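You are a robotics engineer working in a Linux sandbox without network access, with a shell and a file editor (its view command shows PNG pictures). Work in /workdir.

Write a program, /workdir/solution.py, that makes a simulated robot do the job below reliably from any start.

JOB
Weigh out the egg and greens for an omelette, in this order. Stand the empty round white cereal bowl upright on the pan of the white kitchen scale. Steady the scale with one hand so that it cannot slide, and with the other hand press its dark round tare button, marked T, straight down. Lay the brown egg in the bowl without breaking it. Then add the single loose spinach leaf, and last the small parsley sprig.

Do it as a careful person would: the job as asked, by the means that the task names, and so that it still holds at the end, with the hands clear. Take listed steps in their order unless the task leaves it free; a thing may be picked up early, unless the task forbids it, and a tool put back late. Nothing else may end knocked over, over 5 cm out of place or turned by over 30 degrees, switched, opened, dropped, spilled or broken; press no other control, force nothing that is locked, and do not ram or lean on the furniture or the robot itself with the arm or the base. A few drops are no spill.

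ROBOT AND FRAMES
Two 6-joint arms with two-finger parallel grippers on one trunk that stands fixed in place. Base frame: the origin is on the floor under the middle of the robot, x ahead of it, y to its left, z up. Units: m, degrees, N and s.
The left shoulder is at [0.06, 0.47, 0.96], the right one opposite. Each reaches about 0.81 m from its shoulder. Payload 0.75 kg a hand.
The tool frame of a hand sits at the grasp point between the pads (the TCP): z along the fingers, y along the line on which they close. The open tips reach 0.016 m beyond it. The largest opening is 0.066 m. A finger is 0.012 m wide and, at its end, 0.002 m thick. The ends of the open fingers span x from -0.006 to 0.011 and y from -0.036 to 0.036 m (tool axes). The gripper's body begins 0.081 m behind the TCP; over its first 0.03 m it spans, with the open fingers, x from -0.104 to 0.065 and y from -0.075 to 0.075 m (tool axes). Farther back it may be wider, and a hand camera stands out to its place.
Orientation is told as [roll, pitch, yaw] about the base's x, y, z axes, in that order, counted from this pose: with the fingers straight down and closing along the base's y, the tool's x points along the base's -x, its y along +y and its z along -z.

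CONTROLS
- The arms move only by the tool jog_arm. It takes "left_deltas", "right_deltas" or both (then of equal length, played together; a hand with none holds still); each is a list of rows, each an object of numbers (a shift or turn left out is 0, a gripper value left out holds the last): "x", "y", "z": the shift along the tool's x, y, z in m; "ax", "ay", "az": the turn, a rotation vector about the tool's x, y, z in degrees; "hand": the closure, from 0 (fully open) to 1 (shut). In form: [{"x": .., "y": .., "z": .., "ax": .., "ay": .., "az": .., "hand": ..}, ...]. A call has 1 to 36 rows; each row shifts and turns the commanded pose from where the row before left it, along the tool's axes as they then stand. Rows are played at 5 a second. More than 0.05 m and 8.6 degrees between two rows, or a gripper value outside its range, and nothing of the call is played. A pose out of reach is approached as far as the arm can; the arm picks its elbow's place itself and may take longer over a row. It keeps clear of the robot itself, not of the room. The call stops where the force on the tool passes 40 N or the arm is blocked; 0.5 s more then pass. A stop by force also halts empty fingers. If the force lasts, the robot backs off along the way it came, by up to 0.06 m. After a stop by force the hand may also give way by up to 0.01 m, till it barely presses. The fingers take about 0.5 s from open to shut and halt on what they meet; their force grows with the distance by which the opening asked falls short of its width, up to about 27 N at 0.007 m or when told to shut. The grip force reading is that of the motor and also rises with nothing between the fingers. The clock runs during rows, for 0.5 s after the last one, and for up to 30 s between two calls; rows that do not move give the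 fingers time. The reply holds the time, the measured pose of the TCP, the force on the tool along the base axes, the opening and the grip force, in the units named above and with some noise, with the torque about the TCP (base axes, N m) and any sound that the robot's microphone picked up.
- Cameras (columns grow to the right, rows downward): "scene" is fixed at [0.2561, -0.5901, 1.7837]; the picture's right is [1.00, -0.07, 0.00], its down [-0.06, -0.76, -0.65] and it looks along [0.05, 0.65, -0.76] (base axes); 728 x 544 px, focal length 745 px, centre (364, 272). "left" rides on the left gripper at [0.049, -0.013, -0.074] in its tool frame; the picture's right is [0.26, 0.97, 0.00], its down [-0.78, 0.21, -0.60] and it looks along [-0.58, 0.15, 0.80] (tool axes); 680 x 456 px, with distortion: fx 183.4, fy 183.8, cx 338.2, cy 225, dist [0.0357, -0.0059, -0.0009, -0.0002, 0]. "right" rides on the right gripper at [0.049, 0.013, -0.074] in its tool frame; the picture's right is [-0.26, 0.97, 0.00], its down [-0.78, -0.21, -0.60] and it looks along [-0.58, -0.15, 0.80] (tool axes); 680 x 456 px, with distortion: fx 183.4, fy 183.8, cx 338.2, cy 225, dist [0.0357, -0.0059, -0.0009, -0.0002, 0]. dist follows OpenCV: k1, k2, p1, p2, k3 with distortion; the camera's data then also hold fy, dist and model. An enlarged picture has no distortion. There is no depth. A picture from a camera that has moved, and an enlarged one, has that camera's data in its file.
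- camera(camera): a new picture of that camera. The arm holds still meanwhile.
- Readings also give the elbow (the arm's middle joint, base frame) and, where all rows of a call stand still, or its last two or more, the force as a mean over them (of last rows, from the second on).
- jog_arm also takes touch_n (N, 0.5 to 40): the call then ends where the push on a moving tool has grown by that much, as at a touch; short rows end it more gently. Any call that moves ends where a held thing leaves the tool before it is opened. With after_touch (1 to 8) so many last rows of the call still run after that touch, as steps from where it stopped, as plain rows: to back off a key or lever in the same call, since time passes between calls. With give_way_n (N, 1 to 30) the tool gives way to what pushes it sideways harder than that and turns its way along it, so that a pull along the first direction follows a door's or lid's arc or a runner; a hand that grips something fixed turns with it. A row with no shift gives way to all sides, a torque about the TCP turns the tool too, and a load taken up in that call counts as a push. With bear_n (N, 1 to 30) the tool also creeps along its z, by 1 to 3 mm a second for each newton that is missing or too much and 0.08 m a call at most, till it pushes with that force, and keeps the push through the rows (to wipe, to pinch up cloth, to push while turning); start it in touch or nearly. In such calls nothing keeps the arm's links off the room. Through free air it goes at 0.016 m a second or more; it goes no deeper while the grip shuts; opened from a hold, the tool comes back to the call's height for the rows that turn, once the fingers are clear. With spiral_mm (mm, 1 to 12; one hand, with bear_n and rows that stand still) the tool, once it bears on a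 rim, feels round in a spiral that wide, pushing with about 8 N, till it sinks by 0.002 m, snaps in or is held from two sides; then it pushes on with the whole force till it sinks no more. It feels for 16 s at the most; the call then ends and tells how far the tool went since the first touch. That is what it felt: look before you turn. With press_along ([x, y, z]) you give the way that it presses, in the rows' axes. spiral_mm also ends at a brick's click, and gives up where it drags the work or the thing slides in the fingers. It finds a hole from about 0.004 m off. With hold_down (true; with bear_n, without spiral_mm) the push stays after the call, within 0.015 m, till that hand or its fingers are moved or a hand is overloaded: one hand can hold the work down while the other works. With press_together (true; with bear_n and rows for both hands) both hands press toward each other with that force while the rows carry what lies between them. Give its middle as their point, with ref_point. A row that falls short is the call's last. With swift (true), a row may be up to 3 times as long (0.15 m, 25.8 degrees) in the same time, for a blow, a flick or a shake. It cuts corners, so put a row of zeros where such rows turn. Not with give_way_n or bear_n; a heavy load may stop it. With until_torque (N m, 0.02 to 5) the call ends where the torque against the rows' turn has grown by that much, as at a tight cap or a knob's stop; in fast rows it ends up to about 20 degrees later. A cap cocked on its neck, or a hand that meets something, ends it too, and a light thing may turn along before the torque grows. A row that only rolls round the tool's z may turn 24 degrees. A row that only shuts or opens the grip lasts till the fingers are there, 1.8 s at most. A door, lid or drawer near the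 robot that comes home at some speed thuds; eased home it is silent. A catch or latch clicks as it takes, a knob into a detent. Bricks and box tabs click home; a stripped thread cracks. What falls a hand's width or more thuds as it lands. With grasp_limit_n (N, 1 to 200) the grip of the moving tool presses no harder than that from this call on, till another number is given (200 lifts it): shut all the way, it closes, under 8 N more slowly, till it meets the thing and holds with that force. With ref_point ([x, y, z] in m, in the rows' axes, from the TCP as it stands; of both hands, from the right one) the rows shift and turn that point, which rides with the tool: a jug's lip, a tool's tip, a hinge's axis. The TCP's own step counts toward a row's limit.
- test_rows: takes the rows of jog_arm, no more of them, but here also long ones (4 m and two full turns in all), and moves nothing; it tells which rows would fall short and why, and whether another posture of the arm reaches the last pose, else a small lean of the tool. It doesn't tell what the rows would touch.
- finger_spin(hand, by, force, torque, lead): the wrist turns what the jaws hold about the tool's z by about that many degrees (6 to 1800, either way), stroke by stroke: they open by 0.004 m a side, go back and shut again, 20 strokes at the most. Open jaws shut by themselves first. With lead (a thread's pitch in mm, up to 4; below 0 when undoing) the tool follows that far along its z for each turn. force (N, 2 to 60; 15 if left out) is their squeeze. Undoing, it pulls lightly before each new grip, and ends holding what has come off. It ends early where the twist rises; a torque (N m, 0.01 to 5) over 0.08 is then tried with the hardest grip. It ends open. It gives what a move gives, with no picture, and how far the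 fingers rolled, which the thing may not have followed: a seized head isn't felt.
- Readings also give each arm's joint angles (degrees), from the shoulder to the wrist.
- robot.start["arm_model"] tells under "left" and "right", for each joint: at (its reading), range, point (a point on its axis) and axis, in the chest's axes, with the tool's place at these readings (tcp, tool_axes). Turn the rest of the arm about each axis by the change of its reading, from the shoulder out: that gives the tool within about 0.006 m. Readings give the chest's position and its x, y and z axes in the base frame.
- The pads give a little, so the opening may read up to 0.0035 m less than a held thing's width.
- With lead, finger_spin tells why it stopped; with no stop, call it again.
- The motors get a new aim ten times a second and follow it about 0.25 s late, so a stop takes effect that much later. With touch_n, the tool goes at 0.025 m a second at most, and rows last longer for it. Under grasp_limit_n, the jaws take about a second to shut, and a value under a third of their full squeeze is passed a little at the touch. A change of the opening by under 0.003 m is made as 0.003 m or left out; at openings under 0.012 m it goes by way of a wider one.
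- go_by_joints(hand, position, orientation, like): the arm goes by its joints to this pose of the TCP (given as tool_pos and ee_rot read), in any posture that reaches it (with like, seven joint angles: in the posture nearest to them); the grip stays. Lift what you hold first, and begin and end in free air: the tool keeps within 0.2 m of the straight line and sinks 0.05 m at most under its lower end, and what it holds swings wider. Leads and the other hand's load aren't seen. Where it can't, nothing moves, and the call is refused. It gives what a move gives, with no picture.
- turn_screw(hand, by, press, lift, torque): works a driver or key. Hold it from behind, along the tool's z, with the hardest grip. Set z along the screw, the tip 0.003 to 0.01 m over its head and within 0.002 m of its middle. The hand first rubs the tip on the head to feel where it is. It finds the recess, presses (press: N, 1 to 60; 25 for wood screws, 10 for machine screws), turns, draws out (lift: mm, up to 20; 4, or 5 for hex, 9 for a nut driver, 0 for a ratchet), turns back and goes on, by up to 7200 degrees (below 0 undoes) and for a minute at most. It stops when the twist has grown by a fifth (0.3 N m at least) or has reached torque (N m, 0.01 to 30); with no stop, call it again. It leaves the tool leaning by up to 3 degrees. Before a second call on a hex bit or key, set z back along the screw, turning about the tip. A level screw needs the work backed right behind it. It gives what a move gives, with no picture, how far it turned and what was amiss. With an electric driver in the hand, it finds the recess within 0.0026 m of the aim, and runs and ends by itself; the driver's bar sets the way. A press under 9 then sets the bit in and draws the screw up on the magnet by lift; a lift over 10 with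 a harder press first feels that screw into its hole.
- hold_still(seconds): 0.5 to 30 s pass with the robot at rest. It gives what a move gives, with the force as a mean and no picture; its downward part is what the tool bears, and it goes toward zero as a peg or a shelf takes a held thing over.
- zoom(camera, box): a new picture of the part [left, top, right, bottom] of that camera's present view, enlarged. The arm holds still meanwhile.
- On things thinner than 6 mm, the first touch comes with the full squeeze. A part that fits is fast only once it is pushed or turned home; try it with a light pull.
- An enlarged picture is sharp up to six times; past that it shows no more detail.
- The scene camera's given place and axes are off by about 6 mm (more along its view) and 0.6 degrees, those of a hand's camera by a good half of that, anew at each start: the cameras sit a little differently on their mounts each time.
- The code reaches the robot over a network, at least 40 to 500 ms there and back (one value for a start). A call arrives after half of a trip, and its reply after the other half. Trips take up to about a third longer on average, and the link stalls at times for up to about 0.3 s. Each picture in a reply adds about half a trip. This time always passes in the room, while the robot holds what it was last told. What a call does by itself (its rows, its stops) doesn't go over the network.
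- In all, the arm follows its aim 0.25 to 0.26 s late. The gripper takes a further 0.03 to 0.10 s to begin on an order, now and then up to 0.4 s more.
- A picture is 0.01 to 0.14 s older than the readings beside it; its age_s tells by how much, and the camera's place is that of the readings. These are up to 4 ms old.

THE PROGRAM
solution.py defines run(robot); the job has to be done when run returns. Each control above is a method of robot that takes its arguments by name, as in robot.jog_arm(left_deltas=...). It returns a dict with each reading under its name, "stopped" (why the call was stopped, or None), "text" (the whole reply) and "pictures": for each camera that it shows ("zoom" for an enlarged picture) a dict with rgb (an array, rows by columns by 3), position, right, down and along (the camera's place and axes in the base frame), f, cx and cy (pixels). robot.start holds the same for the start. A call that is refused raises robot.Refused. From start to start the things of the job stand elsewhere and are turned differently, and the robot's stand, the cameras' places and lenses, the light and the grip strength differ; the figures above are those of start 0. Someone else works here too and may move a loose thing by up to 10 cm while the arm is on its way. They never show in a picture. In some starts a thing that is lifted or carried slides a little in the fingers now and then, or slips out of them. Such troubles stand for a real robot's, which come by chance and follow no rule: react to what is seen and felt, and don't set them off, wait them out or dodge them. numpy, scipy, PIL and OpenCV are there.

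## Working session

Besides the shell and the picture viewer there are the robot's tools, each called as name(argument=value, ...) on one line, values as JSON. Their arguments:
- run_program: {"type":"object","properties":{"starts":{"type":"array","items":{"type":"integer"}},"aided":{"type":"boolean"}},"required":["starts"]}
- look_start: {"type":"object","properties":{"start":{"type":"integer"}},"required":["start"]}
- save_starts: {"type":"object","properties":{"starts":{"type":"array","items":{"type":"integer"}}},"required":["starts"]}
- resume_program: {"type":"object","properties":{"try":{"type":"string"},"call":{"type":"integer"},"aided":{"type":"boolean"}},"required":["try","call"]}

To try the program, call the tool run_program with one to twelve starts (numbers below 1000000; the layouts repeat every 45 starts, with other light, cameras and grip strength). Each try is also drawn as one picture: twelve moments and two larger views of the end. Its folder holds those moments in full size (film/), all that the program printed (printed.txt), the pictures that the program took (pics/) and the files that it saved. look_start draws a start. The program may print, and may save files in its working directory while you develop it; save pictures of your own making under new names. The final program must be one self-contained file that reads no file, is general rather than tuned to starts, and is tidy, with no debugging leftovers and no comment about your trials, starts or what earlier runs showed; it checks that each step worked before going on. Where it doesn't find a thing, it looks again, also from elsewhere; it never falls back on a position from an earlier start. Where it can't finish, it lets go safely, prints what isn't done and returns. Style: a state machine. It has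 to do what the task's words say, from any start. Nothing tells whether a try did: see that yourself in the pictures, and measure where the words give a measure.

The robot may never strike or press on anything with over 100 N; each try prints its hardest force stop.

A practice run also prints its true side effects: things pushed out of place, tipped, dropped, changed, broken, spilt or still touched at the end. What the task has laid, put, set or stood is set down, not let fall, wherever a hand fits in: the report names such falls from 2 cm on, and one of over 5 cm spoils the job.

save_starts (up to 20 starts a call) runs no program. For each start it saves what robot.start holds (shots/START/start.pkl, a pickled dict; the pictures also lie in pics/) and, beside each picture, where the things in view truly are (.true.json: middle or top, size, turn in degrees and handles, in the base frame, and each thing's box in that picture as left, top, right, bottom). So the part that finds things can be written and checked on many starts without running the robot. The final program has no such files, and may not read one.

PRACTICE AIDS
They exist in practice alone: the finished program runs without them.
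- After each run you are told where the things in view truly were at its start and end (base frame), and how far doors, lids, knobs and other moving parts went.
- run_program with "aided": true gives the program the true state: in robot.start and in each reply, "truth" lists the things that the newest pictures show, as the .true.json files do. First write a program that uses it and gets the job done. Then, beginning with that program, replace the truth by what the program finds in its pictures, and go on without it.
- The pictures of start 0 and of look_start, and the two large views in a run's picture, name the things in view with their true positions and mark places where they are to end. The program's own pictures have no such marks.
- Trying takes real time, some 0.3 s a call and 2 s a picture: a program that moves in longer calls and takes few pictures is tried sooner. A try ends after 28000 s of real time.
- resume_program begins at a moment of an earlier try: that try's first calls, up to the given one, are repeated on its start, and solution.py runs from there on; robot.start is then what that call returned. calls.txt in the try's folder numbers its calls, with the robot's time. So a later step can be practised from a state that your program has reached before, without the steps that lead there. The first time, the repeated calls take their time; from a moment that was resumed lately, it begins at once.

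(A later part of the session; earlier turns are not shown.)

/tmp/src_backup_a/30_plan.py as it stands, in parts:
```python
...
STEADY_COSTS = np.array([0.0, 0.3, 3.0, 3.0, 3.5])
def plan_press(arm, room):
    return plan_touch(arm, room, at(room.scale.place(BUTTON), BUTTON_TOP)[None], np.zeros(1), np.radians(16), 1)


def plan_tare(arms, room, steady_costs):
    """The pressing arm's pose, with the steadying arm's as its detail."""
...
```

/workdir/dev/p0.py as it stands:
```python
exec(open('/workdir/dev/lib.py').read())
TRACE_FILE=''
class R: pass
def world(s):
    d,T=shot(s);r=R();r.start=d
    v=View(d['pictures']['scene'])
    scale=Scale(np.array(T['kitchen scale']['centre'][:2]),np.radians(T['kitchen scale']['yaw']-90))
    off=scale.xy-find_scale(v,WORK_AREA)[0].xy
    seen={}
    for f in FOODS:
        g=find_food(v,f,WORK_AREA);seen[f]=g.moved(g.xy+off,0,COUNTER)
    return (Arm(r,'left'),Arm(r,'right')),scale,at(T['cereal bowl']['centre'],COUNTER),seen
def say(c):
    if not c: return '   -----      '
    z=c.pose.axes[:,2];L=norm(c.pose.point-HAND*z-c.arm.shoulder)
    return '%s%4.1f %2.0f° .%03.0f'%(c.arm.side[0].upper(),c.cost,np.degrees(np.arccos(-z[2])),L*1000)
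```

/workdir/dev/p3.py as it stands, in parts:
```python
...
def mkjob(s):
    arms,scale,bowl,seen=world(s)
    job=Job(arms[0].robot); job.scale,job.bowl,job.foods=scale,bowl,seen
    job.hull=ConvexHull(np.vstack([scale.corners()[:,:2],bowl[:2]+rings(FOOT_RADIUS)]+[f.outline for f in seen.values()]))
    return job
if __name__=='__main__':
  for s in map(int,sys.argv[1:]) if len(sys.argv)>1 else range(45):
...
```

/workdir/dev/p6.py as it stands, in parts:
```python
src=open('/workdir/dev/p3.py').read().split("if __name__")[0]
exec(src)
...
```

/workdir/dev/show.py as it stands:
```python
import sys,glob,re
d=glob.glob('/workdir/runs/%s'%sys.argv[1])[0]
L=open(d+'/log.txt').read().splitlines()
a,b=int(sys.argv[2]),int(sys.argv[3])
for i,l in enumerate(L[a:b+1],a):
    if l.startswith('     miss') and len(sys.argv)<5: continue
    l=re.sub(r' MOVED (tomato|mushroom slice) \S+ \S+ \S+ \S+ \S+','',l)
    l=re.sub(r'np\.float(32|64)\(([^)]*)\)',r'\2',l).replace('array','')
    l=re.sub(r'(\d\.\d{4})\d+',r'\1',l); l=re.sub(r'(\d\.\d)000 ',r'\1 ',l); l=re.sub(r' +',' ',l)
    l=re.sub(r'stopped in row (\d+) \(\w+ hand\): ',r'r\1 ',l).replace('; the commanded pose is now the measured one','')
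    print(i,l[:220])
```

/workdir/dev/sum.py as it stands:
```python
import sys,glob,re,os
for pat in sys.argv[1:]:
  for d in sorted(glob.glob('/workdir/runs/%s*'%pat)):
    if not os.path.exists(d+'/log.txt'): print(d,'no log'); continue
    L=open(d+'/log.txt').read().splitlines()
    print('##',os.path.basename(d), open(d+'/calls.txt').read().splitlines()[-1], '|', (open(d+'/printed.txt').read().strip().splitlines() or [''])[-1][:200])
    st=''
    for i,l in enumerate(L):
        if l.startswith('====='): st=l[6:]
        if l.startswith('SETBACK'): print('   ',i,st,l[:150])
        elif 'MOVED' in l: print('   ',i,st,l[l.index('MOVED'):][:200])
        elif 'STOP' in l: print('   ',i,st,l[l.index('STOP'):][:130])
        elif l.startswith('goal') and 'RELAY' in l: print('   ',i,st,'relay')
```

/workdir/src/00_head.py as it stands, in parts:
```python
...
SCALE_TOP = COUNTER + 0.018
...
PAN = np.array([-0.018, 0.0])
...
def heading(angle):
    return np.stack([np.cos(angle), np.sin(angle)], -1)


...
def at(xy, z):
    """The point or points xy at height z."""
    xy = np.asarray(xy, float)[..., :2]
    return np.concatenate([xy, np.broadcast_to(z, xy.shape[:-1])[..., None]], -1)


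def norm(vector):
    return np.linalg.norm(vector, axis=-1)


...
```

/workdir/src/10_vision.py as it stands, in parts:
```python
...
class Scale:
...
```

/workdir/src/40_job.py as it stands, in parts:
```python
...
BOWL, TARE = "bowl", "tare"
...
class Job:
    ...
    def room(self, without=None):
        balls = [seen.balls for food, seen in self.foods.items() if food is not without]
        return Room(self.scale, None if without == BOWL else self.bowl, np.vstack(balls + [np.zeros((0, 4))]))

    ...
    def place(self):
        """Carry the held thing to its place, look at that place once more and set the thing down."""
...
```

run_program(starts=[3,31,11,14,46,47,49,50,51,52,53,54], aided=true)

```text
start 3: the program ran to its end; ended at 302 s after 156 calls; force stops 0; side effects: none; picture: runs/027_start3/film.png
truly, at the start (base frame, m): cereal bowl middle [0.361, 0.276, 0.934], turned -88.0 degrees; kitchen scale pan top [0.465, 0.014, 0.918], turned 1.0 degrees; kitchen scale middle [0.465, -0.004, 0.909], turned 1.0 degrees; kitchen scale tare button middle [0.522, -0.089, 0.919], slid to -0.0 (shut 0.0, open 0.002); egg middle [0.518, -0.227, 0.919], turned -180.0 degrees; spinach leaf middle [0.257, -0.143, 0.904], turned 112.0 degrees; parsley sprig middle [0.292, 0.057, 0.921], turned 114.0 degrees; top right island drawer middle [0.477, 0.02, 0.779], slid to 0.0 (shut 0.0, open 0.475)
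truly, at the end (base frame, m): cereal bowl middle [0.458, 0.009, 0.952], turned -100.0 degrees; kitchen scale pan top [0.465, 0.014, 0.918], turned 1.0 degrees; kitchen scale middle [0.465, -0.004, 0.909], turned 1.0 degrees; kitchen scale tare button middle [0.522, -0.089, 0.919], slid to -0.0 (shut 0.0, open 0.002); egg middle [0.468, 0.022, 0.945], turned 137.0 degrees; spinach leaf middle [0.448, -0.006, 0.954], turned 49.0 degrees; parsley sprig middle [0.458, 0.026, 0.97], turned -66.0 degrees; china garlic spoon middle [0.585, 0.645, 0.916], turned -59.0 degrees; square dinner plate middle [0.659, 0.453, 0.914], turned -83.0 degrees; china salt spoon middle [0.635, 0.669, 0.916], turned -57.0 degrees
truly, parts that move: kitchen scale tare button slides from 0 (shut) to 2 (open) mm: -0 at the start, -0 to 2 on the way, -0 at the end; top right island drawer slides from 0 (shut) to 475 (open) mm: 0 at the start, 0 to 0 on the way, 0 at the end; dial turns from 0 (shut) to 355 (open) degrees: 0 at the start, 0 to 0 on the way, 0 at the end; second right island drawer slides from 0 (shut) to 475 (open) mm: 0 at the start, 0 to 0 on the way, 0 at the end
While adding the parsley sprig: the right arm was stopped in row 1 (right hand): the held thing left the tool.
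All done.

start 31: the program ran to its end; ended at 555 s after 344 calls; force stops 0; side effects: none; picture: runs/027_start31/film.png
truly, at the start (base frame, m): cereal bowl middle [0.512, 0.19, 0.934], turned -84.0 degrees; kitchen scale pan top [0.576, -0.121, 0.918], turned 93.0 degrees; kitchen scale middle [0.594, -0.12, 0.909], turned 93.0 degrees; kitchen scale tare button middle [0.677, -0.06, 0.919], slid to -0.0 (shut 0.0, open 0.002); egg middle [0.382, -0.253, 0.919], turned -66.0 degrees; spinach leaf middle [0.512, -0.369, 0.904], turned 134.0 degrees; parsley sprig middle [0.375, -0.017, 0.921], turned 148.0 degrees
truly, at the end (base frame, m): cereal bowl middle [0.502, 0.044, 0.934], turned -94.0 degrees; kitchen scale pan top [0.576, -0.121, 0.918], turned 93.0 degrees; kitchen scale middle [0.594, -0.12, 0.909], turned 93.0 degrees; kitchen scale tare button middle [0.677, -0.06, 0.919], slid to -0.0 (shut 0.0, open 0.002); egg middle [0.382, -0.253, 0.919], turned -66.0 degrees; spinach leaf middle [0.512, -0.369, 0.904], turned 134.0 degrees; parsley sprig middle [0.375, -0.017, 0.921], turned 148.0 degrees; china garlic spoon middle [0.685, 0.545, 0.916], turned -59.0 degrees
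truly, parts that move: kitchen scale tare button slides from 0 (shut) to 2 (open) mm: -0 at the start, -0 to -0 on the way, -0 at the end; top right island drawer slides from 0 (shut) to 475 (open) mm: 0 at the start, 0 to 0 on the way, 0 at the end; dial turns from 0 (shut) to 355 (open) degrees: 0 at the start, 0 to 0 on the way, 0 at the end; second right island drawer slides from 0 (shut) to 475 (open) mm: 0 at the start, 0 to 0 on the way, 0 at the end
Not done: standing the bowl on the scale; taring the scale; laying the egg in the bowl; adding the spinach leaf; adding the parsley sprig.

start 11: the program ran to its end; ended at 253 s after 160 calls; force stops 0; side effects: none; picture: runs/027_start11/film.png
truly, at the start (base frame, m): cereal bowl middle [0.48, 0.2, 0.934], turned -90.0 degrees; kitchen scale pan top [0.48, -0.023, 0.918], turned 89.0 degrees; kitchen scale middle [0.498, -0.023, 0.909], turned 89.0 degrees; kitchen scale tare button middle [0.585, 0.03, 0.919], slid to -0.0 (shut 0.0, open 0.002); egg middle [0.517, -0.15, 0.919], turned -132.0 degrees; spinach leaf middle [0.319, -0.173, 0.904], turned -128.0 degrees; parsley sprig middle [0.344, 0.259, 0.921], turned 86.0 degrees
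truly, at the end (base frame, m): cereal bowl middle [0.482, -0.039, 0.952], turned -102.0 degrees; kitchen scale pan top [0.48, -0.023, 0.918], turned 89.0 degrees; kitchen scale middle [0.498, -0.023, 0.909], turned 89.0 degrees; kitchen scale tare button middle [0.585, 0.03, 0.919], slid to -0.0 (shut 0.0, open 0.002); egg middle [0.489, -0.035, 0.945], turned -37.0 degrees; spinach leaf middle [0.461, -0.024, 0.946], turned -127.0 degrees; parsley sprig middle [0.474, -0.054, 0.977], turned 65.0 degrees; china garlic spoon middle [0.635, 0.645, 0.916], turned -59.0 degrees
truly, parts that move: kitchen scale tare button slides from 0 (shut) to 2 (open) mm: -0 at the start, -0 to 2 on the way, -0 at the end; top right island drawer slides from 0 (shut) to 475 (open) mm: 0 at the start, 0 to 0 on the way, 0 at the end; dial turns from 0 (shut) to 355 (open) degrees: 0 at the start, 0 to 0 on the way, 0 at the end; second right island drawer slides from 0 (shut) to 475 (open) mm: 0 at the start, 0 to 0 on the way, 0 at the end; third right island drawer slides from 0 (shut) to 475 (open) mm: 0 at the start, 0 to 0 on the way, 0 at the end
All done.

start 14: the program ran to its end; ended at 249 s after 155 calls; force stops 0; side effects: none; picture: runs/027_start14/film.png
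truly, at the start (base frame, m): cereal bowl middle [0.357, 0.302, 0.934], turned -149.0 degrees; kitchen scale pan top [0.476, 0.008, 0.918], turned -90.0 degrees; kitchen scale middle [0.458, 0.008, 0.909], turned -90.0 degrees; kitchen scale tare button middle [0.372, -0.048, 0.919], slid to -0.0 (shut 0.0, open 0.002); egg middle [0.401, -0.177, 0.919], turned -111.0 degrees; spinach leaf middle [0.427, -0.144, 0.904], turned 70.0 degrees; parsley sprig middle [0.297, 0.131, 0.921], turned -89.0 degrees
truly, at the end (base frame, m): cereal bowl middle [0.478, -0.004, 0.952], turned -164.0 degrees; kitchen scale pan top [0.476, 0.008, 0.918], turned -90.0 degrees; kitchen scale middle [0.458, 0.008, 0.909], turned -90.0 degrees; kitchen scale tare button middle [0.372, -0.048, 0.919], slid to -0.0 (shut 0.0, open 0.002); egg middle [0.486, 0.016, 0.945], turned -109.0 degrees; spinach leaf middle [0.472, -0.011, 0.945], turned 52.0 degrees; parsley sprig middle [0.465, -0.052, 0.971], turned -96.0 degrees; square dinner plate middle [0.659, 0.453, 0.914], turned -83.0 degrees; china salt spoon middle [0.635, 0.669, 0.916], turned -57.0 degrees
truly, parts that move: kitchen scale tare button slides from 0 (shut) to 2 (open) mm: -0 at the start, -0 to 2 on the way, -0 at the end; top right island drawer slides from 0 (shut) to 475 (open) mm: 0 at the start, 0 to 0 on the way, 0 at the end; second right island drawer slides from 0 (shut) to 475 (open) mm: 0 at the start, 0 to 0 on the way, 0 at the end; dial turns from 0 (shut) to 355 (open) degrees: 0 at the start, 0 to 0 on the way, 0 at the end
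All done.

start 46: the program ran to its end; ended at 236 s after 155 calls; force stops 0; side effects: none; picture: runs/027_start46/film.png
truly, at the start (base frame, m): cereal bowl middle [0.424, 0.247, 0.934], turned -85.0 degrees; kitchen scale pan top [0.491, 0.004, 0.918], turned -133.0 degrees; kitchen scale middle [0.478, 0.016, 0.909], turned -133.0 degrees; kitchen scale tare button middle [0.378, 0.034, 0.919], slid to -0.0 (shut 0.0, open 0.002); egg middle [0.442, -0.151, 0.919], turned 153.0 degrees; spinach leaf middle [0.291, -0.237, 0.904], turned -170.0 degrees; parsley sprig middle [0.28, 0.133, 0.921], turned 92.0 degrees
truly, at the end (base frame, m): cereal bowl middle [0.49, -0.008, 0.952], turned -98.0 degrees; kitchen scale pan top [0.491, 0.004, 0.918], turned -133.0 degrees; kitchen scale middle [0.478, 0.016, 0.909], turned -133.0 degrees; kitchen scale tare button middle [0.378, 0.034, 0.919], slid to -0.0 (shut 0.0, open 0.002); egg middle [0.5, 0.0, 0.945], turned 136.0 degrees; spinach leaf middle [0.496, -0.032, 0.946], turned -175.0 degrees; parsley sprig middle [0.505, -0.001, 0.976], turned 117.0 degrees; china garlic spoon middle [0.585, 0.645, 0.916], turned -59.0 degrees; square dinner plate middle [0.659, 0.453, 0.914], turned -83.0 degrees; china salt spoon middle [0.635, 0.669, 0.916], turned -57.0 degrees
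truly, parts that move: kitchen scale tare button slides from 0 (shut) to 2 (open) mm: -0 at the start, -0 to 2 on the way, -0 at the end; top right island drawer slides from 0 (shut) to 475 (open) mm: 0 at the start, 0 to 0 on the way, 0 at the end; dial turns from 0 (shut) to 355 (open) degrees: 0 at the start, 0 to 0 on the way, 0 at the end; second right island drawer slides from 0 (shut) to 475 (open) mm: 0 at the start, 0 to 0 on the way, 0 at the end
All done.

start 47: the program ran to its end; ended at 298 s after 184 calls; force stops 0; side effects: none; picture: runs/027_start47/film.png
truly, at the start (base frame, m): cereal bowl middle [0.42, 0.281, 0.934], turned -94.0 degrees; kitchen scale pan top [0.468, -0.01, 0.918], turned -90.0 degrees; kitchen scale middle [0.45, -0.01, 0.909], turned -90.0 degrees; kitchen scale tare button middle [0.364, -0.065, 0.919], slid to -0.0 (shut 0.0, open 0.002); egg middle [0.392, -0.115, 0.919], turned -98.0 degrees; spinach leaf middle [0.257, -0.265, 0.904], turned 69.0 degrees; parsley sprig middle [0.272, 0.047, 0.921], turned -100.0 degrees; top right island drawer middle [0.477, 0.02, 0.779], slid to 0.0 (shut 0.0, open 0.475)
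truly, at the end (base frame, m): cereal bowl middle [0.478, -0.027, 0.952], turned -119.0 degrees; kitchen scale pan top [0.468, -0.01, 0.918], turned -90.0 degrees; kitchen scale middle [0.45, -0.01, 0.909], turned -90.0 degrees; kitchen scale tare button middle [0.364, -0.064, 0.919], slid to -0.0 (shut 0.0, open 0.002); egg middle [0.495, -0.021, 0.945], turned -50.0 degrees; spinach leaf middle [0.463, -0.035, 0.947], turned 58.0 degrees; parsley sprig middle [0.471, -0.004, 0.97], turned 18.0 degrees; china garlic spoon middle [0.585, 0.645, 0.916], turned -59.0 degrees; square dinner plate middle [0.659, 0.452, 0.914], turned -83.0 degrees; china salt spoon middle [0.636, 0.669, 0.916], turned -57.0 degrees
truly, parts that move: kitchen scale tare button slides from 0 (shut) to 2 (open) mm: -0 at the start, -0 to 2 on the way, -0 at the end; top right island drawer slides from 0 (shut) to 475 (open) mm: 0 at the start, 0 to 0 on the way, 0 at the end; second right island drawer slides from 0 (shut) to 475 (open) mm: 0 at the start, 0 to 0 on the way, 0 at the end; dial turns from 0 (shut) to 355 (open) degrees: 0 at the start, 0 to 0 on the way, 0 at the end
While adding the parsley sprig: it slipped from the fingers.
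All done.

start 49: the program ran to its end; ended at 265 s after 175 calls; force stops 0; side effects: none; picture: runs/027_start49/film.png
truly, at the start (base frame, m): cereal bowl middle [0.43, 0.2, 0.934], turned -90.0 degrees; kitchen scale pan top [0.459, 0.004, 0.918], turned -91.0 degrees; kitchen scale middle [0.441, 0.004, 0.909], turned -91.0 degrees; kitchen scale tare button middle [0.354, -0.05, 0.919], slid to -0.0 (shut 0.0, open 0.002); egg middle [0.441, -0.146, 0.919], turned -98.0 degrees; spinach leaf middle [0.294, -0.184, 0.904], turned 23.0 degrees; parsley sprig middle [0.262, 0.209, 0.921], turned 12.0 degrees
truly, at the end (base frame, m): cereal bowl middle [0.471, -0.002, 0.952], turned -100.0 degrees; kitchen scale pan top [0.459, 0.004, 0.918], turned -91.0 degrees; kitchen scale middle [0.441, 0.004, 0.909], turned -91.0 degrees; kitchen scale tare button middle [0.354, -0.05, 0.919], slid to -0.0 (shut 0.0, open 0.002); egg middle [0.475, 0.004, 0.945], turned -54.0 degrees; spinach leaf middle [0.442, 0.008, 0.951], turned 59.0 degrees; parsley sprig middle [0.464, -0.011, 0.969], turned 79.0 degrees; china garlic spoon middle [0.585, 0.645, 0.916], turned -59.0 degrees; square dinner plate middle [0.659, 0.453, 0.914], turned -83.0 degrees; china salt spoon middle [0.635, 0.669, 0.916], turned -57.0 degrees
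truly, parts that move: kitchen scale tare button slides from 0 (shut) to 2 (open) mm: -0 at the start, -0 to 2 on the way, -0 at the end; top right island drawer slides from 0 (shut) to 475 (open) mm: 0 at the start, 0 to 0 on the way, 0 at the end; second right island drawer slides from 0 (shut) to 475 (open) mm: 0 at the start, 0 to 0 on the way, 0 at the end; dial turns from 0 (shut) to 355 (open) degrees: 0 at the start, 0 to 0 on the way, 0 at the end
While adding the parsley sprig: the left arm was stopped in row 15 (left hand): the held thing left the tool.
All done.

start 50: the program ran to its end; ended at 312 s after 165 calls; force stops 0; side effects: none; picture: runs/027_start50/film.png
truly, at the start (base frame, m): cereal bowl middle [0.433, 0.142, 0.934], turned -8.0 degrees; kitchen scale pan top [0.459, -0.065, 0.918], turned -91.0 degrees; kitchen scale middle [0.441, -0.065, 0.909], turned -91.0 degrees; kitchen scale tare button middle [0.354, -0.119, 0.919], slid to -0.0 (shut 0.0, open 0.002); egg middle [0.425, -0.261, 0.919], turned -101.0 degrees; spinach leaf middle [0.328, -0.252, 0.904], turned 107.0 degrees; parsley sprig middle [0.286, 0.12, 0.921], turned -67.0 degrees; top right island drawer middle [0.477, -0.03, 0.779], slid to 0.0 (shut 0.0, open 0.475)
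truly, at the end (base frame, m): cereal bowl middle [0.463, -0.072, 0.952], turned -21.0 degrees; kitchen scale pan top [0.459, -0.065, 0.918], turned -91.0 degrees; kitchen scale middle [0.441, -0.065, 0.909], turned -91.0 degrees; kitchen scale tare button middle [0.354, -0.119, 0.919], slid to -0.0 (shut 0.0, open 0.002); egg middle [0.483, -0.077, 0.945], turned -49.0 degrees; spinach leaf middle [0.444, -0.074, 0.935], turned 51.0 degrees; parsley sprig middle [0.467, -0.041, 0.975], turned 69.0 degrees; square dinner plate middle [0.659, 0.403, 0.914], turned -83.0 degrees; china salt spoon middle [0.635, 0.619, 0.916], turned -57.0 degrees; mushroom slice middle [0.659, 0.686, 0.955], turned -180.0 degrees; mushroom slice middle [0.667, 0.684, 0.962], turned -27.0 degrees
truly, parts that move: kitchen scale tare button slides from 0 (shut) to 2 (open) mm: -0 at the start, -0 to 2 on the way, -0 at the end; top right island drawer slides from 0 (shut) to 475 (open) mm: 0 at the start, 0 to 0 on the way, 0 at the end; second right island drawer slides from 0 (shut) to 475 (open) mm: 0 at the start, 0 to 0 on the way, 0 at the end; dial turns from 0 (shut) to 355 (open) degrees: 0 at the start, 0 to 0 on the way, 0 at the end
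While adding the spinach leaf: the right arm was stopped in row 1 (right hand): the held thing left the tool.
All done.

start 51: the program ran to its end; ended at 338 s after 198 calls; force stops 0; side effects: none; picture: runs/027_start51/film.png
truly, at the start (base frame, m): cereal bowl middle [0.417, 0.344, 0.934], turned 1.0 degrees; kitchen scale pan top [0.451, 0.1, 0.918], turned 93.0 degrees; kitchen scale middle [0.469, 0.101, 0.909], turned 93.0 degrees; kitchen scale tare button middle [0.552, 0.16, 0.919], slid to -0.0 (shut 0.0, open 0.002); egg middle [0.422, -0.044, 0.919], turned 178.0 degrees; spinach leaf middle [0.269, -0.109, 0.904], turned 16.0 degrees; parsley sprig middle [0.271, 0.308, 0.921], turned -72.0 degrees
truly, at the end (base frame, m): cereal bowl middle [0.461, 0.098, 0.952], turned -35.0 degrees; kitchen scale pan top [0.451, 0.1, 0.918], turned 93.0 degrees; kitchen scale middle [0.469, 0.101, 0.909], turned 93.0 degrees; kitchen scale tare button middle [0.552, 0.16, 0.919], slid to -0.0 (shut 0.0, open 0.002); egg middle [0.447, 0.081, 0.945], turned -108.0 degrees; spinach leaf middle [0.471, 0.111, 0.931], turned -86.0 degrees; parsley sprig middle [0.494, 0.082, 0.965], turned -59.0 degrees; square dinner plate middle [0.659, 0.553, 0.914], turned -83.0 degrees
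truly, parts that move: kitchen scale tare button slides from 0 (shut) to 2 (open) mm: -0 at the start, -0 to 2 on the way, -0 at the end; top right island drawer slides from 0 (shut) to 475 (open) mm: 0 at the start, 0 to 0 on the way, 0 at the end; dial turns from 0 (shut) to 355 (open) degrees: 0 at the start, 0 to 0 on the way, 0 at the end; second right island drawer slides from 0 (shut) to 475 (open) mm: 0 at the start, 0 to 0 on the way, 0 at the end
While standing the bowl on the scale: it is no longer where it was.
All done.

start 52: the program ran to its end; ended at 241 s after 157 calls; force stops 0; side effects: none; picture: runs/027_start52/film.png
truly, at the start (base frame, m): cereal bowl middle [0.359, 0.38, 0.934], turned 10.0 degrees; kitchen scale pan top [0.424, 0.013, 0.918], turned 91.0 degrees; kitchen scale middle [0.442, 0.013, 0.909], turned 91.0 degrees; kitchen scale tare button middle [0.527, 0.069, 0.919], slid to -0.0 (shut 0.0, open 0.002); egg middle [0.423, -0.131, 0.919], turned -50.0 degrees; spinach leaf middle [0.264, -0.144, 0.904], turned -45.0 degrees; parsley sprig middle [0.392, 0.201, 0.921], turned -32.0 degrees; top right island drawer middle [0.477, 0.07, 0.779], slid to 0.0 (shut 0.0, open 0.475)
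truly, at the end (base frame, m): cereal bowl middle [0.414, 0.006, 0.952], turned -21.0 degrees; kitchen scale pan top [0.424, 0.013, 0.918], turned 91.0 degrees; kitchen scale middle [0.442, 0.013, 0.909], turned 91.0 degrees; kitchen scale tare button middle [0.527, 0.069, 0.919], slid to -0.0 (shut 0.0, open 0.002); egg middle [0.414, 0.003, 0.945], turned -58.0 degrees; spinach leaf middle [0.394, 0.02, 0.946], turned -140.0 degrees; parsley sprig middle [0.401, 0.024, 0.974], turned -171.0 degrees; square dinner plate middle [0.659, 0.503, 0.914], turned -83.0 degrees
truly, parts that move: kitchen scale tare button slides from 0 (shut) to 2 (open) mm: -0 at the start, -0 to 2 on the way, -0 at the end; top right island drawer slides from 0 (shut) to 475 (open) mm: 0 at the start, 0 to 0 on the way, 0 at the end; dial turns from 0 (shut) to 355 (open) degrees: 0 at the start, 0 to 0 on the way, 0 at the end; second right island drawer slides from 0 (shut) to 475 (open) mm: 0 at the start, 0 to 0 on the way, 0 at the end; third right island drawer slides from 0 (shut) to 475 (open) mm: 0 at the start, 0 to 0 on the way, 0 at the end
All done.

start 53: the program ran to its end; ended at 258 s after 166 calls; force stops 0; side effects: none; picture: runs/027_start53/film.png
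truly, at the start (base frame, m): cereal bowl middle [0.312, 0.237, 0.934], turned 106.0 degrees; kitchen scale pan top [0.468, -0.06, 0.918], turned -90.0 degrees; kitchen scale middle [0.45, -0.06, 0.909], turned -90.0 degrees; kitchen scale tare button middle [0.364, -0.115, 0.919], slid to -0.0 (shut 0.0, open 0.002); egg middle [0.55, -0.242, 0.919], turned 147.0 degrees; spinach leaf middle [0.305, -0.309, 0.904], turned -173.0 degrees; parsley sprig middle [0.276, -0.024, 0.921], turned -85.0 degrees; top right island drawer middle [0.477, -0.03, 0.779], slid to 0.0 (shut 0.0, open 0.475)
truly, at the end (base frame, m): cereal bowl middle [0.473, -0.067, 0.952], turned 98.0 degrees; kitchen scale pan top [0.468, -0.06, 0.918], turned -90.0 degrees; kitchen scale middle [0.45, -0.06, 0.909], turned -90.0 degrees; kitchen scale tare button middle [0.364, -0.115, 0.919], slid to -0.0 (shut 0.0, open 0.002); egg middle [0.481, -0.057, 0.945], turned 129.0 degrees; spinach leaf middle [0.463, -0.084, 0.956], turned -136.0 degrees; parsley sprig middle [0.464, -0.088, 0.984], turned -40.0 degrees; china garlic spoon middle [0.585, 0.595, 0.916], turned -59.0 degrees; square dinner plate middle [0.659, 0.402, 0.914], turned -83.0 degrees; china salt spoon middle [0.636, 0.619, 0.916], turned -57.0 degrees
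truly, parts that move: kitchen scale tare button slides from 0 (shut) to 2 (open) mm: -0 at the start, -0 to 2 on the way, -0 at the end; top right island drawer slides from 0 (shut) to 475 (open) mm: 0 at the start, 0 to 0 on the way, 0 at the end; second right island drawer slides from 0 (shut) to 475 (open) mm: 0 at the start, 0 to 0 on the way, 0 at the end; dial turns from 0 (shut) to 355 (open) degrees: 0 at the start, 0 to 0 on the way, 0 at the end
While standing the bowl on the scale: it is no longer where it was.
All done.

start 54: the program ran to its end; ended at 356 s after 192 calls; force stops 0; side effects: none; picture: runs/027_start54/film.png
truly, at the start (base frame, m): cereal bowl middle [0.394, 0.254, 0.934], turned -56.0 degrees; kitchen scale pan top [0.518, -0.06, 0.918], turned -90.0 degrees; kitchen scale middle [0.5, -0.06, 0.909], turned -90.0 degrees; kitchen scale tare button middle [0.414, -0.115, 0.919], slid to -0.0 (shut 0.0, open 0.002); egg middle [0.469, -0.254, 0.919], turned -112.0 degrees; spinach leaf middle [0.479, -0.221, 0.904], turned 105.0 degrees; parsley sprig middle [0.324, 0.065, 0.921], turned 107.0 degrees
truly, at the end (base frame, m): cereal bowl middle [0.523, -0.066, 0.952], turned -83.0 degrees; kitchen scale pan top [0.518, -0.06, 0.918], turned -90.0 degrees; kitchen scale middle [0.5, -0.06, 0.909], turned -90.0 degrees; kitchen scale tare button middle [0.414, -0.115, 0.919], slid to -0.0 (shut 0.0, open 0.002); egg middle [0.533, -0.052, 0.945], turned -69.0 degrees; spinach leaf middle [0.51, -0.07, 0.949], turned 53.0 degrees; parsley sprig middle [0.54, -0.085, 0.97], turned -154.0 degrees
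truly, parts that move: kitchen scale tare button slides from 0 (shut) to 2 (open) mm: -0 at the start, -0 to 2 on the way, -0 at the end; top right island drawer slides from 0 (shut) to 475 (open) mm: 0 at the start, 0 to 0 on the way, 0 at the end; second right island drawer slides from 0 (shut) to 475 (open) mm: 0 at the start, 0 to 0 on the way, 0 at the end; dial turns from 0 (shut) to 355 (open) degrees: 0 at the start, 0 to 0 on the way, 0 at the end
All done.
```

```bash
cd /workdir; python3 dev/sum.py 027 | grep -v "PLACE parsley sprig MOVED" | cut -c1-170; python3 dev/pg.py parsley 027; grep -E "^(grasp|goal)" runs/027_start31/log.txt | head -12 | cut -c1-170
```

```text
## 027_start11 160 253.3 s jog_arm | All done.
## 027_start14 155 249.3 s jog_arm | All done.
## 027_start3 156 301.3 s jog_arm | All done.
    323 PLACE parsley sprig STOP stopped in row 1 (right hand): the held thing left the tool; the commanded pose is now the measured one | [0.459, 0.026, 0.97
    324 PLACE parsley sprig SETBACK the right arm was stopped in row 1 (right hand): the held thing left the tool
    326 RECOVER parsley sprig MOVED egg [0.467, 0.018, 0.945]->[0.468, 0.022, 0.945]
## 027_start31 344 555.2 s jog_arm | Not done: standing the bowl on the scale; taring the scale; laying the egg in the bowl; adding the spinach leaf; adding the parsley s
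    48 PICK cereal bowl MOVED cereal bowl [0.512, 0.19, 0.934]->[0.5, 0.26, 0.934]
## 027_start46 155 235.7 s jog_arm | All done.
    259 PLACE spinach leaf MOVED spinach leaf [0.488, -0.027, 0.951]->[0.501, -0.033, 0.946]
## 027_start47 184 298.0 s jog_arm | All done.
    324 PLACE parsley sprig SETBACK it slipped from the fingers
## 027_start49 175 265.4 s jog_arm | All done.
    329 PLACE parsley sprig STOP stopped in row 15 (left hand): the held thing left the tool; the commanded pose is now the measured one | [0.288, 0.177, 0.92
    330 PLACE parsley sprig SETBACK the left arm was stopped in row 15 (left hand): the held thing left the tool
## 027_start50 165 312.3 s jog_arm | All done.
    257 PLACE spinach leaf MOVED egg [0.462, -0.073, 0.948]->[0.47, -0.073, 0.945]
    258 PLACE spinach leaf SETBACK the right arm was stopped in row 1 (right hand): the held thing left the tool
    260 RECOVER spinach leaf MOVED egg [0.47, -0.073, 0.945]->[0.482, -0.077, 0.945]
## 027_start51 198 338.1 s jog_arm | All done.
    59 PICK cereal bowl SETBACK it is no longer where it was
    61 RECOVER cereal bowl MOVED cereal bowl [0.406, 0.403, 0.934]->[0.4, 0.44, 0.934]
    278 PLACE spinach leaf relay
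## 027_start52 157 241.3 s jog_arm | All done.
## 027_start53 166 258.4 s jog_arm | All done.
    55 PICK cereal bowl MOVED cereal bowl [0.312, 0.237, 0.934]->[0.35, 0.193, 0.934]
    59 PICK cereal bowl SETBACK it is no longer where it was
    61 RECOVER cereal bowl MOVED cereal bowl [0.35, 0.193, 0.934]->[0.367, 0.174, 0.934]
## 027_start54 192 355.9 s jog_arm | All done.
    55 PICK cereal bowl MOVED cereal bowl [0.394, 0.254, 0.934]->[0.396, 0.305, 0.934]
027_start11  l lean  0 L 0.415 w 33 ['0.07', '0.033'] [31.2, 31.2, 30.0] ok
027_start14  l lean  0 L 0.405 w 35 ['0.072', '0.032'] [31.7, 31.7, 31.4] ok
027_start3   r lean  8 L 0.548 w 39 ['0.071', '0.035'] [32.1, 32.1, 4.7] PLACE : the held thing left the tool
027_start46  r lean 22 L 0.566 w 36 ['0.073', '0.035'] [31.7, 31.7, 31.7] ok
027_start47  r lean 17 L 0.552 w 44 ['0.078', '0.035'] [49.0, 31.2, 0.0] PLACE CK it slipped from the fingers
027_start47  r lean 17 L 0.551 w 45 ['0.079', '0.036'] [42.6, 34.6, 30.8] ok
027_start49  l lean  0 L 0.361 w 33 ['0.069', '0.033'] [31.9, 31.9, 11.4] PLACE : the held thing left the tool
027_start49  l lean  0 L 0.420 w 32 ['0.069', '0.033'] [30.8, 30.8, 30.8] ok
027_start50  r lean 31 L 0.566 w 44 ['0.08', '0.037'] [33.8, 33.8, 33.8] ok
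027_start51  l lean  0 L 0.300 w 36 ['0.073', '0.033'] [32.9, 32.9, 32.8] ok
027_start52  l lean  0 L 0.432 w 36 ['0.074', '0.033'] [31.3, 31.3, 31.0] ok
027_start53  r lean  0 L 0.548 w 36 ['0.073', '0.033'] [32.7, 32.7, 32.7] ok
027_start54  r lean 11 L 0.561 w 33 ['0.072', '0.035'] [31.2, 31.2, 30.6] ok
grasp left cost 28.2 lean 16 L 0.451 roll 89 at [0.4521 0.2166 0.953 ] open 0.042 [0.5118 0.1814 0.9   ]
grasp left cost 0.0 lean 16 L 0.411 roll 89 at [0.4365 0.2781 0.953 ] open 0.042 [0.4995 0.2492 0.9   ]
grasp left cost 0.0 lean 16 L 0.411 roll 89 at [0.4362 0.2792 0.953 ] open 0.042 [0.4993 0.2504 0.9   ]
goal left cost 28.2 lean 22 L 0.507 roll 88 at [0.449  0.0819 0.953 ] open 0.042 [0.5   0.035 0.9  ]
grasp left cost 28.2 lean 16 L 0.531 roll 88 at [0.4528 0.0805 0.953 ] open 0.042 [0.504  0.0337 0.9   ]
grasp left cost 0.0 lean 16 L 0.530 roll 88 at [0.4518 0.0811 0.953 ] open 0.042 [0.503  0.0343 0.9   ]
goal left cost 28.2 lean 22 L 0.507 roll 88 at [0.449  0.0819 0.953 ] open 0.042 [0.5   0.035 0.9  ]
grasp left cost 28.2 lean 16 L 0.536 roll 88 at [0.4559 0.0761 0.953 ] open 0.042 [0.507  0.0292 0.9   ]
grasp left cost 0.0 lean 16 L 0.535 roll 88 at [0.455  0.0774 0.953 ] open 0.042 [0.5061 0.0305 0.9   ]
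goal left cost 28.2 lean 22 L 0.507 roll 88 at [0.449  0.0819 0.953 ] open 0.042 [0.5   0.035 0.9  ]
grasp left cost 28.2 lean 16 L 0.529 roll 88 at [0.4499 0.0814 0.953 ] open 0.042 [0.501  0.0345 0.9   ]
grasp left cost 0.0 lean 16 L 0.528 roll 88 at [0.449 0.082 0.953] open 0.042 [0.5    0.0351 0.9   ]
```

```bash
cd /workdir && python3 dev/show.py 027_start47 296 326 | cut -c1-200;  python3 dev/show.py 027_start49 312 336 | cut -c1-200; python3 dev/show.py 027_start3 308 328 | cut -c1-200; python3 dev/show.py 027_start50 245 262 | cut -c1-200
```

```text
296  jog left 211.2 18 [0.32 0.4569 1.146 ] L 0.469 F 16 8.9 o 0.0661 | [0.272, 0.047, 0.921] tilt 21
298  jog right 217.4 28 [0.2783 0.0529 0.9888] L 0.578 F 7 4.6 o 0.0657 | [0.272, 0.047, 0.921] tilt 21
300  look right v029
301 food parsley sprig (([0.267 , 0.0548]), 162, 0.076, 0.035, True, 0.9)
302 grasp right cost 1.0 lean 17 L 0.552 roll 84 at [0.269 0.0573 0.9231] open 0.066 0.0443
303  jog right 218.8 3 [0.2693 0.058 0.9689] L 0.574 F 6 5.4 o 0.0657 | [0.272, 0.047, 0.921] tilt 21
305  look right v030
306 food parsley sprig (([0.2681, 0.0546]), 163, 0.078, 0.035, True, 0.9)
307 still there [ 1.1007 -0.2063 0. ]
308  jog right 220.1 3 [0.2692 0.0586 0.9561] L 0.572 F 7 6.4 o 0.0657 | [0.272, 0.047, 0.921] tilt 21
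310  jog right 221.2 3 [0.2686 0.0565 0.9435] L 0.574 F 23 -2.9 o 0.0657 | [0.272, 0.047, 0.921] tilt 21
312  jog right 222.4 3 [0.2684 0.0594 0.9351] L 0.574 F 6 3.4 o 0.0657 | [0.272, 0.047, 0.921] tilt 21
314  jog right 223.6 3 [0.2684 0.0579 0.9286] L 0.573 F 10 9.1 o 0.0657 | [0.272, 0.047, 0.921] tilt 21
316 at grasp [-0.5959 0.6231 5.5168]
317  jog right 229.3 2 [0.2684 0.0548 0.9268] L 0.573 F 13 11.7 o 0.0490 | [0.272, 0.047, 0.921] tilt 21
318  jog right 230.1 1 [0.2684 0.0548 0.9268] L 0.573 F 13 11.6 o 0.0490 | [0.272, 0.047, 0.921] tilt 21
319  jog right 231.9 6 [0.2704 0.0564 0.9408] L 0.573 F 20 -2.1 o 0.0312 | [0.276, 0.048, 0.921] tilt 21
321  jog right 233.7 4 [0.2709 0.0559 0.9632] L 0.572 F 25 1.0 o 0.0 | [0.275, 0.05, 0.921] tilt 21
323 ===== PLACE parsley sprig
324 SETBACK it slipped from the fingers
325 ===== RECOVER parsley sprig
326  jog right 235.0 3 [0.2707 0.0547 0.9813] L 0.572 F 13 -5.3 o 0.0 | [0.275, 0.05, 0.921] tilt 21
312 food parsley sprig (([0.233 , 0.1984]), 92, 0.069, 0.033, False, 0.9)
313 still there [-0.8815 0.4362 0. ]
314  jog left 207.8 3 [0.231 0.1928 0.955 ] L 0.369 F 10 -1.4 o 0.0548 | [0.262, 0.209, 0.921] tilt 21
316  jog left 209.0 3 [0.2312 0.1931 0.9422] L 0.369 F 7 6.8 o 0.0548 | [0.262, 0.209, 0.921] tilt 21
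318  jog left 210.3 3 [0.2306 0.1946 0.9324] L 0.367 F 5 4.8 o 0.0548 | [0.262, 0.209, 0.921] tilt 21
320  jog left 211.5 3 [0.2299 0.1955 0.9214] L 0.369 F 15 -2.6 o 0.0548 | [0.262, 0.209, 0.921] tilt 21
322 at grasp [-0.1915 0.1518 -0.5774]
323  jog left 214.0 2 [0.2298 0.195 0.9218] L 0.369 F 5 0.4 o 0.0319 | [0.259, 0.209, 0.921] tilt 21
324  jog left 214.8 1 [0.2297 0.1949 0.9217] L 0.369 F 7 0.7 o 0.0319 | [0.259, 0.209, 0.921] tilt 21
325  jog left 216.7 6 [0.2317 0.1931 0.9571] L 0.369 F 9 -7.2 o 0.0319 | [0.262, 0.207, 0.957] tilt 26
327 ===== PLACE parsley sprig
328 goal left cost 9.3 lean 24 L 0.572 roll -148 at [0.474 0.0101 0.9726] open 0.042 305
329  jog left 221.5 48 [0.2985 0.1241 0.9915] L 0.444 F 3 -1.5 o 0.0114 STOP r15 the held thing left the tool | [0.288, 0.177, 0.921] tilt 21
330 SETBACK the left arm was r15 the held thing left the tool
331 ===== RECOVER parsley sprig
332  jog left 222.7 3 [0.2976 0.1255 1.0071] L 0.444 F 9 -3.5 o 0.0 | [0.288, 0.177, 0.921] tilt 21
334  jog left 223.6 1 [0.2976 0.1255 1.0074] L 0.444 F 10 -3.3 o 0.0 | [0.288, 0.177, 0.921] tilt 21
335  jog left 224.8 2 [0.2976 0.1254 1.0077] L 0.444 F 7 -5.2 o 0.0200 | [0.288, 0.177, 0.921] tilt 21
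336 ===== NEXT parsley sprig
308  jog right 260.7 3 [0.2945 0.0198 0.9538] L 0.571 F 11 -4.8 o 0.0321 | [0.29, 0.055, 0.957] tilt 24
310 ===== PLACE parsley sprig
311 goal right cost 9.4 lean 24 L 0.566 roll -116 at [0.4279 0.0199 0.9711] open 0.042 986
312  jog right 269.4 43 [ 0.4143 -0.0022 1.0746] L 0.577 F 18 -8.0 o 0.0321 | [0.432, -0.015, 1.066] tilt 16
313  jog right 271.8 43 [0.4254 0.0105 1.0675] L 0.590 F 20 -4.7 o 0.0321 | [0.443, -0.003, 1.058] tilt 15
315  look right v030
316 bowl [(0.5322, ([ 0.4471, -0.0034, 0.918 ]))]
317  jog right 275.2 7 [0.4267 0.0213 1.0058] L 0.591 F 31 -8.0 o 0.0321 | [0.443, 0.007, 0.998] tilt 11
319  jog right 276.9 3 [0.4276 0.0201 0.9928] L 0.593 F 30 -7.4 o 0.0320 | [0.444, 0.005, 0.986] tilt 10
321  jog right 278.0 1 [0.4282 0.0203 0.9915] L 0.593 F 8 6.3 o 0.0321 | [0.444, 0.006, 0.985] tilt 11
322  jog right 279.2 1 [0.4283 0.02 0.9834] L 0.593 F 32 -7.7 o 0.0306 | [0.452, 0.015, 0.974] tilt 23 MOVED spinach leaf [0.448, -0.001, 0.954]->[0.448, -0.007, 0.954]
323  jog right 280.6 1 [0.4304 0.0188 0.9844] L 0.594 F 22 -5.7 o 0.0047 STOP r1 the held thing left the tool | [0.459, 0.026, 0.97] tilt 29
324 SETBACK the right arm was r1 the held thing left the tool
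325 ===== RECOVER parsley sprig
326  jog right 282.1 3 [0.4301 0.0178 0.9983] L 0.593 F 35 6.1 o 0.0 | [0.458, 0.026, 0.97] tilt 30 MOVED egg [0.467, 0.018, 0.945]->[0.468, 0.022, 0.945]
328  jog right 283.5 2 [0.4295 0.0173 1.0022] L 0.593 F 8 -5.4 o 0.0 | [0.458, 0.026, 0.97] tilt 30
245 ===== PLACE spinach leaf
246 goal right cost 9.7 lean 18 L 0.525 roll -3 at [ 0.4483 -0.0879 0.9758] open 0.050 1533
247  jog right 214.8 16 [ 0.4425 -0.094 1.0582] L 0.531 F 20 -7.9 o 0.0396 | [0.447, -0.09, 1.043] tilt 16
249  look right v023
250 bowl [(0.7341, ([ 0.4611, -0.0728, 0.918 ]))]
251  jog right 217.8 7 [ 0.4447 -0.0882 0.998 ] L 0.529 F 5 4.3 o 0.0396 | [0.448, -0.085, 0.983] tilt 10
253  jog right 219.3 3 [ 0.4456 -0.0886 0.9856] L 0.528 F 13 -0.7 o 0.0396 | [0.449, -0.086, 0.971] tilt 9
255  jog right 220.4 1 [ 0.446 -0.088 0.9801] L 0.529 F 21 -5.5 o 0.0396 | [0.449, -0.086, 0.965] tilt 8
256  jog right 221.4 1 [ 0.4466 -0.0876 0.9785] L 0.529 F 7 4.0 o 0.0396 | [0.45, -0.085, 0.963] tilt 10
257  jog right 223.0 1 [ 0.4467 -0.0877 0.9741] L 0.529 F 3 -0.3 o 0.0216 STOP r1 the held thing left the tool | [0.444, -0.083, 0.951] tilt 64 MOVED egg [0.462, -0.073, 0.948]->[0.47, -0.073, 0.945]
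258 SETBACK the right arm was r1 the held thing left the tool
259 ===== RECOVER spinach leaf
260  jog right 224.6 3 [ 0.4457 -0.0869 0.9878] L 0.529 F 15 -0.9 o 0.0029 | [0.45, -0.082, 0.955] tilt 92 MOVED egg [0.47, -0.073, 0.945]->[0.482, -0.077, 0.945]
262  jog right 225.9 2 [ 0.4459 -0.087 0.9954] L 0.529 F 22 3.6 o 0.0040 | [0.451, -0.082, 0.963] tilt 93
```

```bash
cd /workdir && cat dev/p3.py | head -40; cat > dev/p8.py <<'EOF'
exec(open('/workdir/dev/p3.py').read().split("if __name__")[0])
job=mkjob(31); room=job.room(BOWL); sc0=job.scale
part=int(sys.argv[1])
for dist,direction,rot in [(d,a,r) for r in (0,-12,-22,12,22) for d,a in [(0,0),(.04,213),(.04,180),(.04,250),(.04,270)]][part::2]:
    sc=Scale(sc0.xy+dist*heading(np.radians(direction)),sc0.angle+np.radians(rot))
    best=None
    for off in [(0,0),(-.022,0),(-.016,.016),(-.016,-.016),(0,.022),(0,-.022),(-.033,0),(-.023,-.023),(-.023,.023)]:
        r=replace(room,scale=sc,bowl=at(sc.place(PAN+off),SCALE_TOP))
        p=plan_press(job.arms[1],r); c=p.cost+(norm(off)/0.012)**2
        if best is None or c<best[0]: best=c,off,p,r
    t=plan_tare(job.arms,best[3],STEADY_COSTS)
    print(rot,dist,direction,'%.1f'%best[0],best[1],say(best[2]),'| steady',say(t.detail) if t else None,flush=True)
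EOF
(OMP_NUM_THREADS=1 python3 dev/p8.py 0 > /tmp/o0 & OMP_NUM_THREADS=1 python3 dev/p8.py 1 > /tmp/o1; wait); cat /tmp/o0 /tmp/o1 | sort -n
```

```text
exec(open('/workdir/dev/p0.py').read())
def mkjob(s):
    arms,scale,bowl,seen=world(s)
    job=Job(arms[0].robot); job.scale,job.bowl,job.foods=scale,bowl,seen
    job.hull=ConvexHull(np.vstack([scale.corners()[:,:2],bowl[:2]+rings(FOOT_RADIUS)]+[f.outline for f in seen.values()]))
    return job
if __name__=='__main__':
  for s in map(int,sys.argv[1:]) if len(sys.argv)>1 else range(45):
    job=mkjob(s); t0=time.time()
    room=job.room(BOWL)
    b=cheapest([plan_bowl_on_pan(a,job.arms,room,job.foods.values()) for a in job.arms])
    if not b: print(s,'no bowl'); continue
    job.bowl=b.detail
    p=plan_tare(job.arms,job.room(),STEADY_COSTS)
    print(s,'off',((job.scale.local(b.detail)-PAN)*1000).round(),'|',say(p)+' | '+say(p.detail)+' p%d'%p.detail.detail if p else 'NONE', '%.0fs'%(time.time()-t0))
-22 0 0 40.0 (0, 0)    -----       | steady None
-22 0.04 180 24.1 (-0.023, -0.023) R16.8 40° .599 | steady L 4.0 32° .564
-22 0.04 213 18.0 (-0.022, 0) R14.6 40° .593 | steady L11.1 56° .536
-22 0.04 250 40.0 (0, 0)    -----       | steady None
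-22 0.04 270 40.0 (0, 0)    -----       | steady None
-12 0 0 40.0 (0, 0)    -----       | steady None
-12 0.04 180 40.0 (0, 0)    -----       | steady None
-12 0.04 213 40.0 (0, 0)    -----       | steady None
-12 0.04 250 40.0 (0, 0)    -----       | steady None
-12 0.04 270 40.0 (0, 0)    -----       | steady None
0 0 0 40.0 (0, 0)    -----       | steady None
0 0.04 180 40.0 (0, 0)    -----       | steady None
0 0.04 213 40.0 (0, 0)    -----       | steady None
0 0.04 250 40.0 (0, 0)    -----       | steady None
0 0.04 270 40.0 (0, 0)    -----       | steady None
12 0 0 40.0 (0, 0)    -----       | steady None
12 0.04 180 40.0 (0, 0)    -----       | steady R 3.6 24° .438
12 0.04 213 40.0 (0, 0)    -----       | steady None
12 0.04 250 40.0 (0, 0)    -----       | steady None
12 0.04 270 40.0 (0, 0)    -----       | steady None
22 0 0 40.0 (0, 0)    -----       | steady None
22 0.04 180 40.0 (0, 0)    -----       | steady R 3.6 24° .468
22 0.04 213 21.8 (-0.023, -0.023) R14.5 40° .591 | steady R 3.8 24° .484
22 0.04 250 40.0 (0, 0)    -----       | steady None
22 0.04 270 40.0 (0, 0)    -----       | steady None
```

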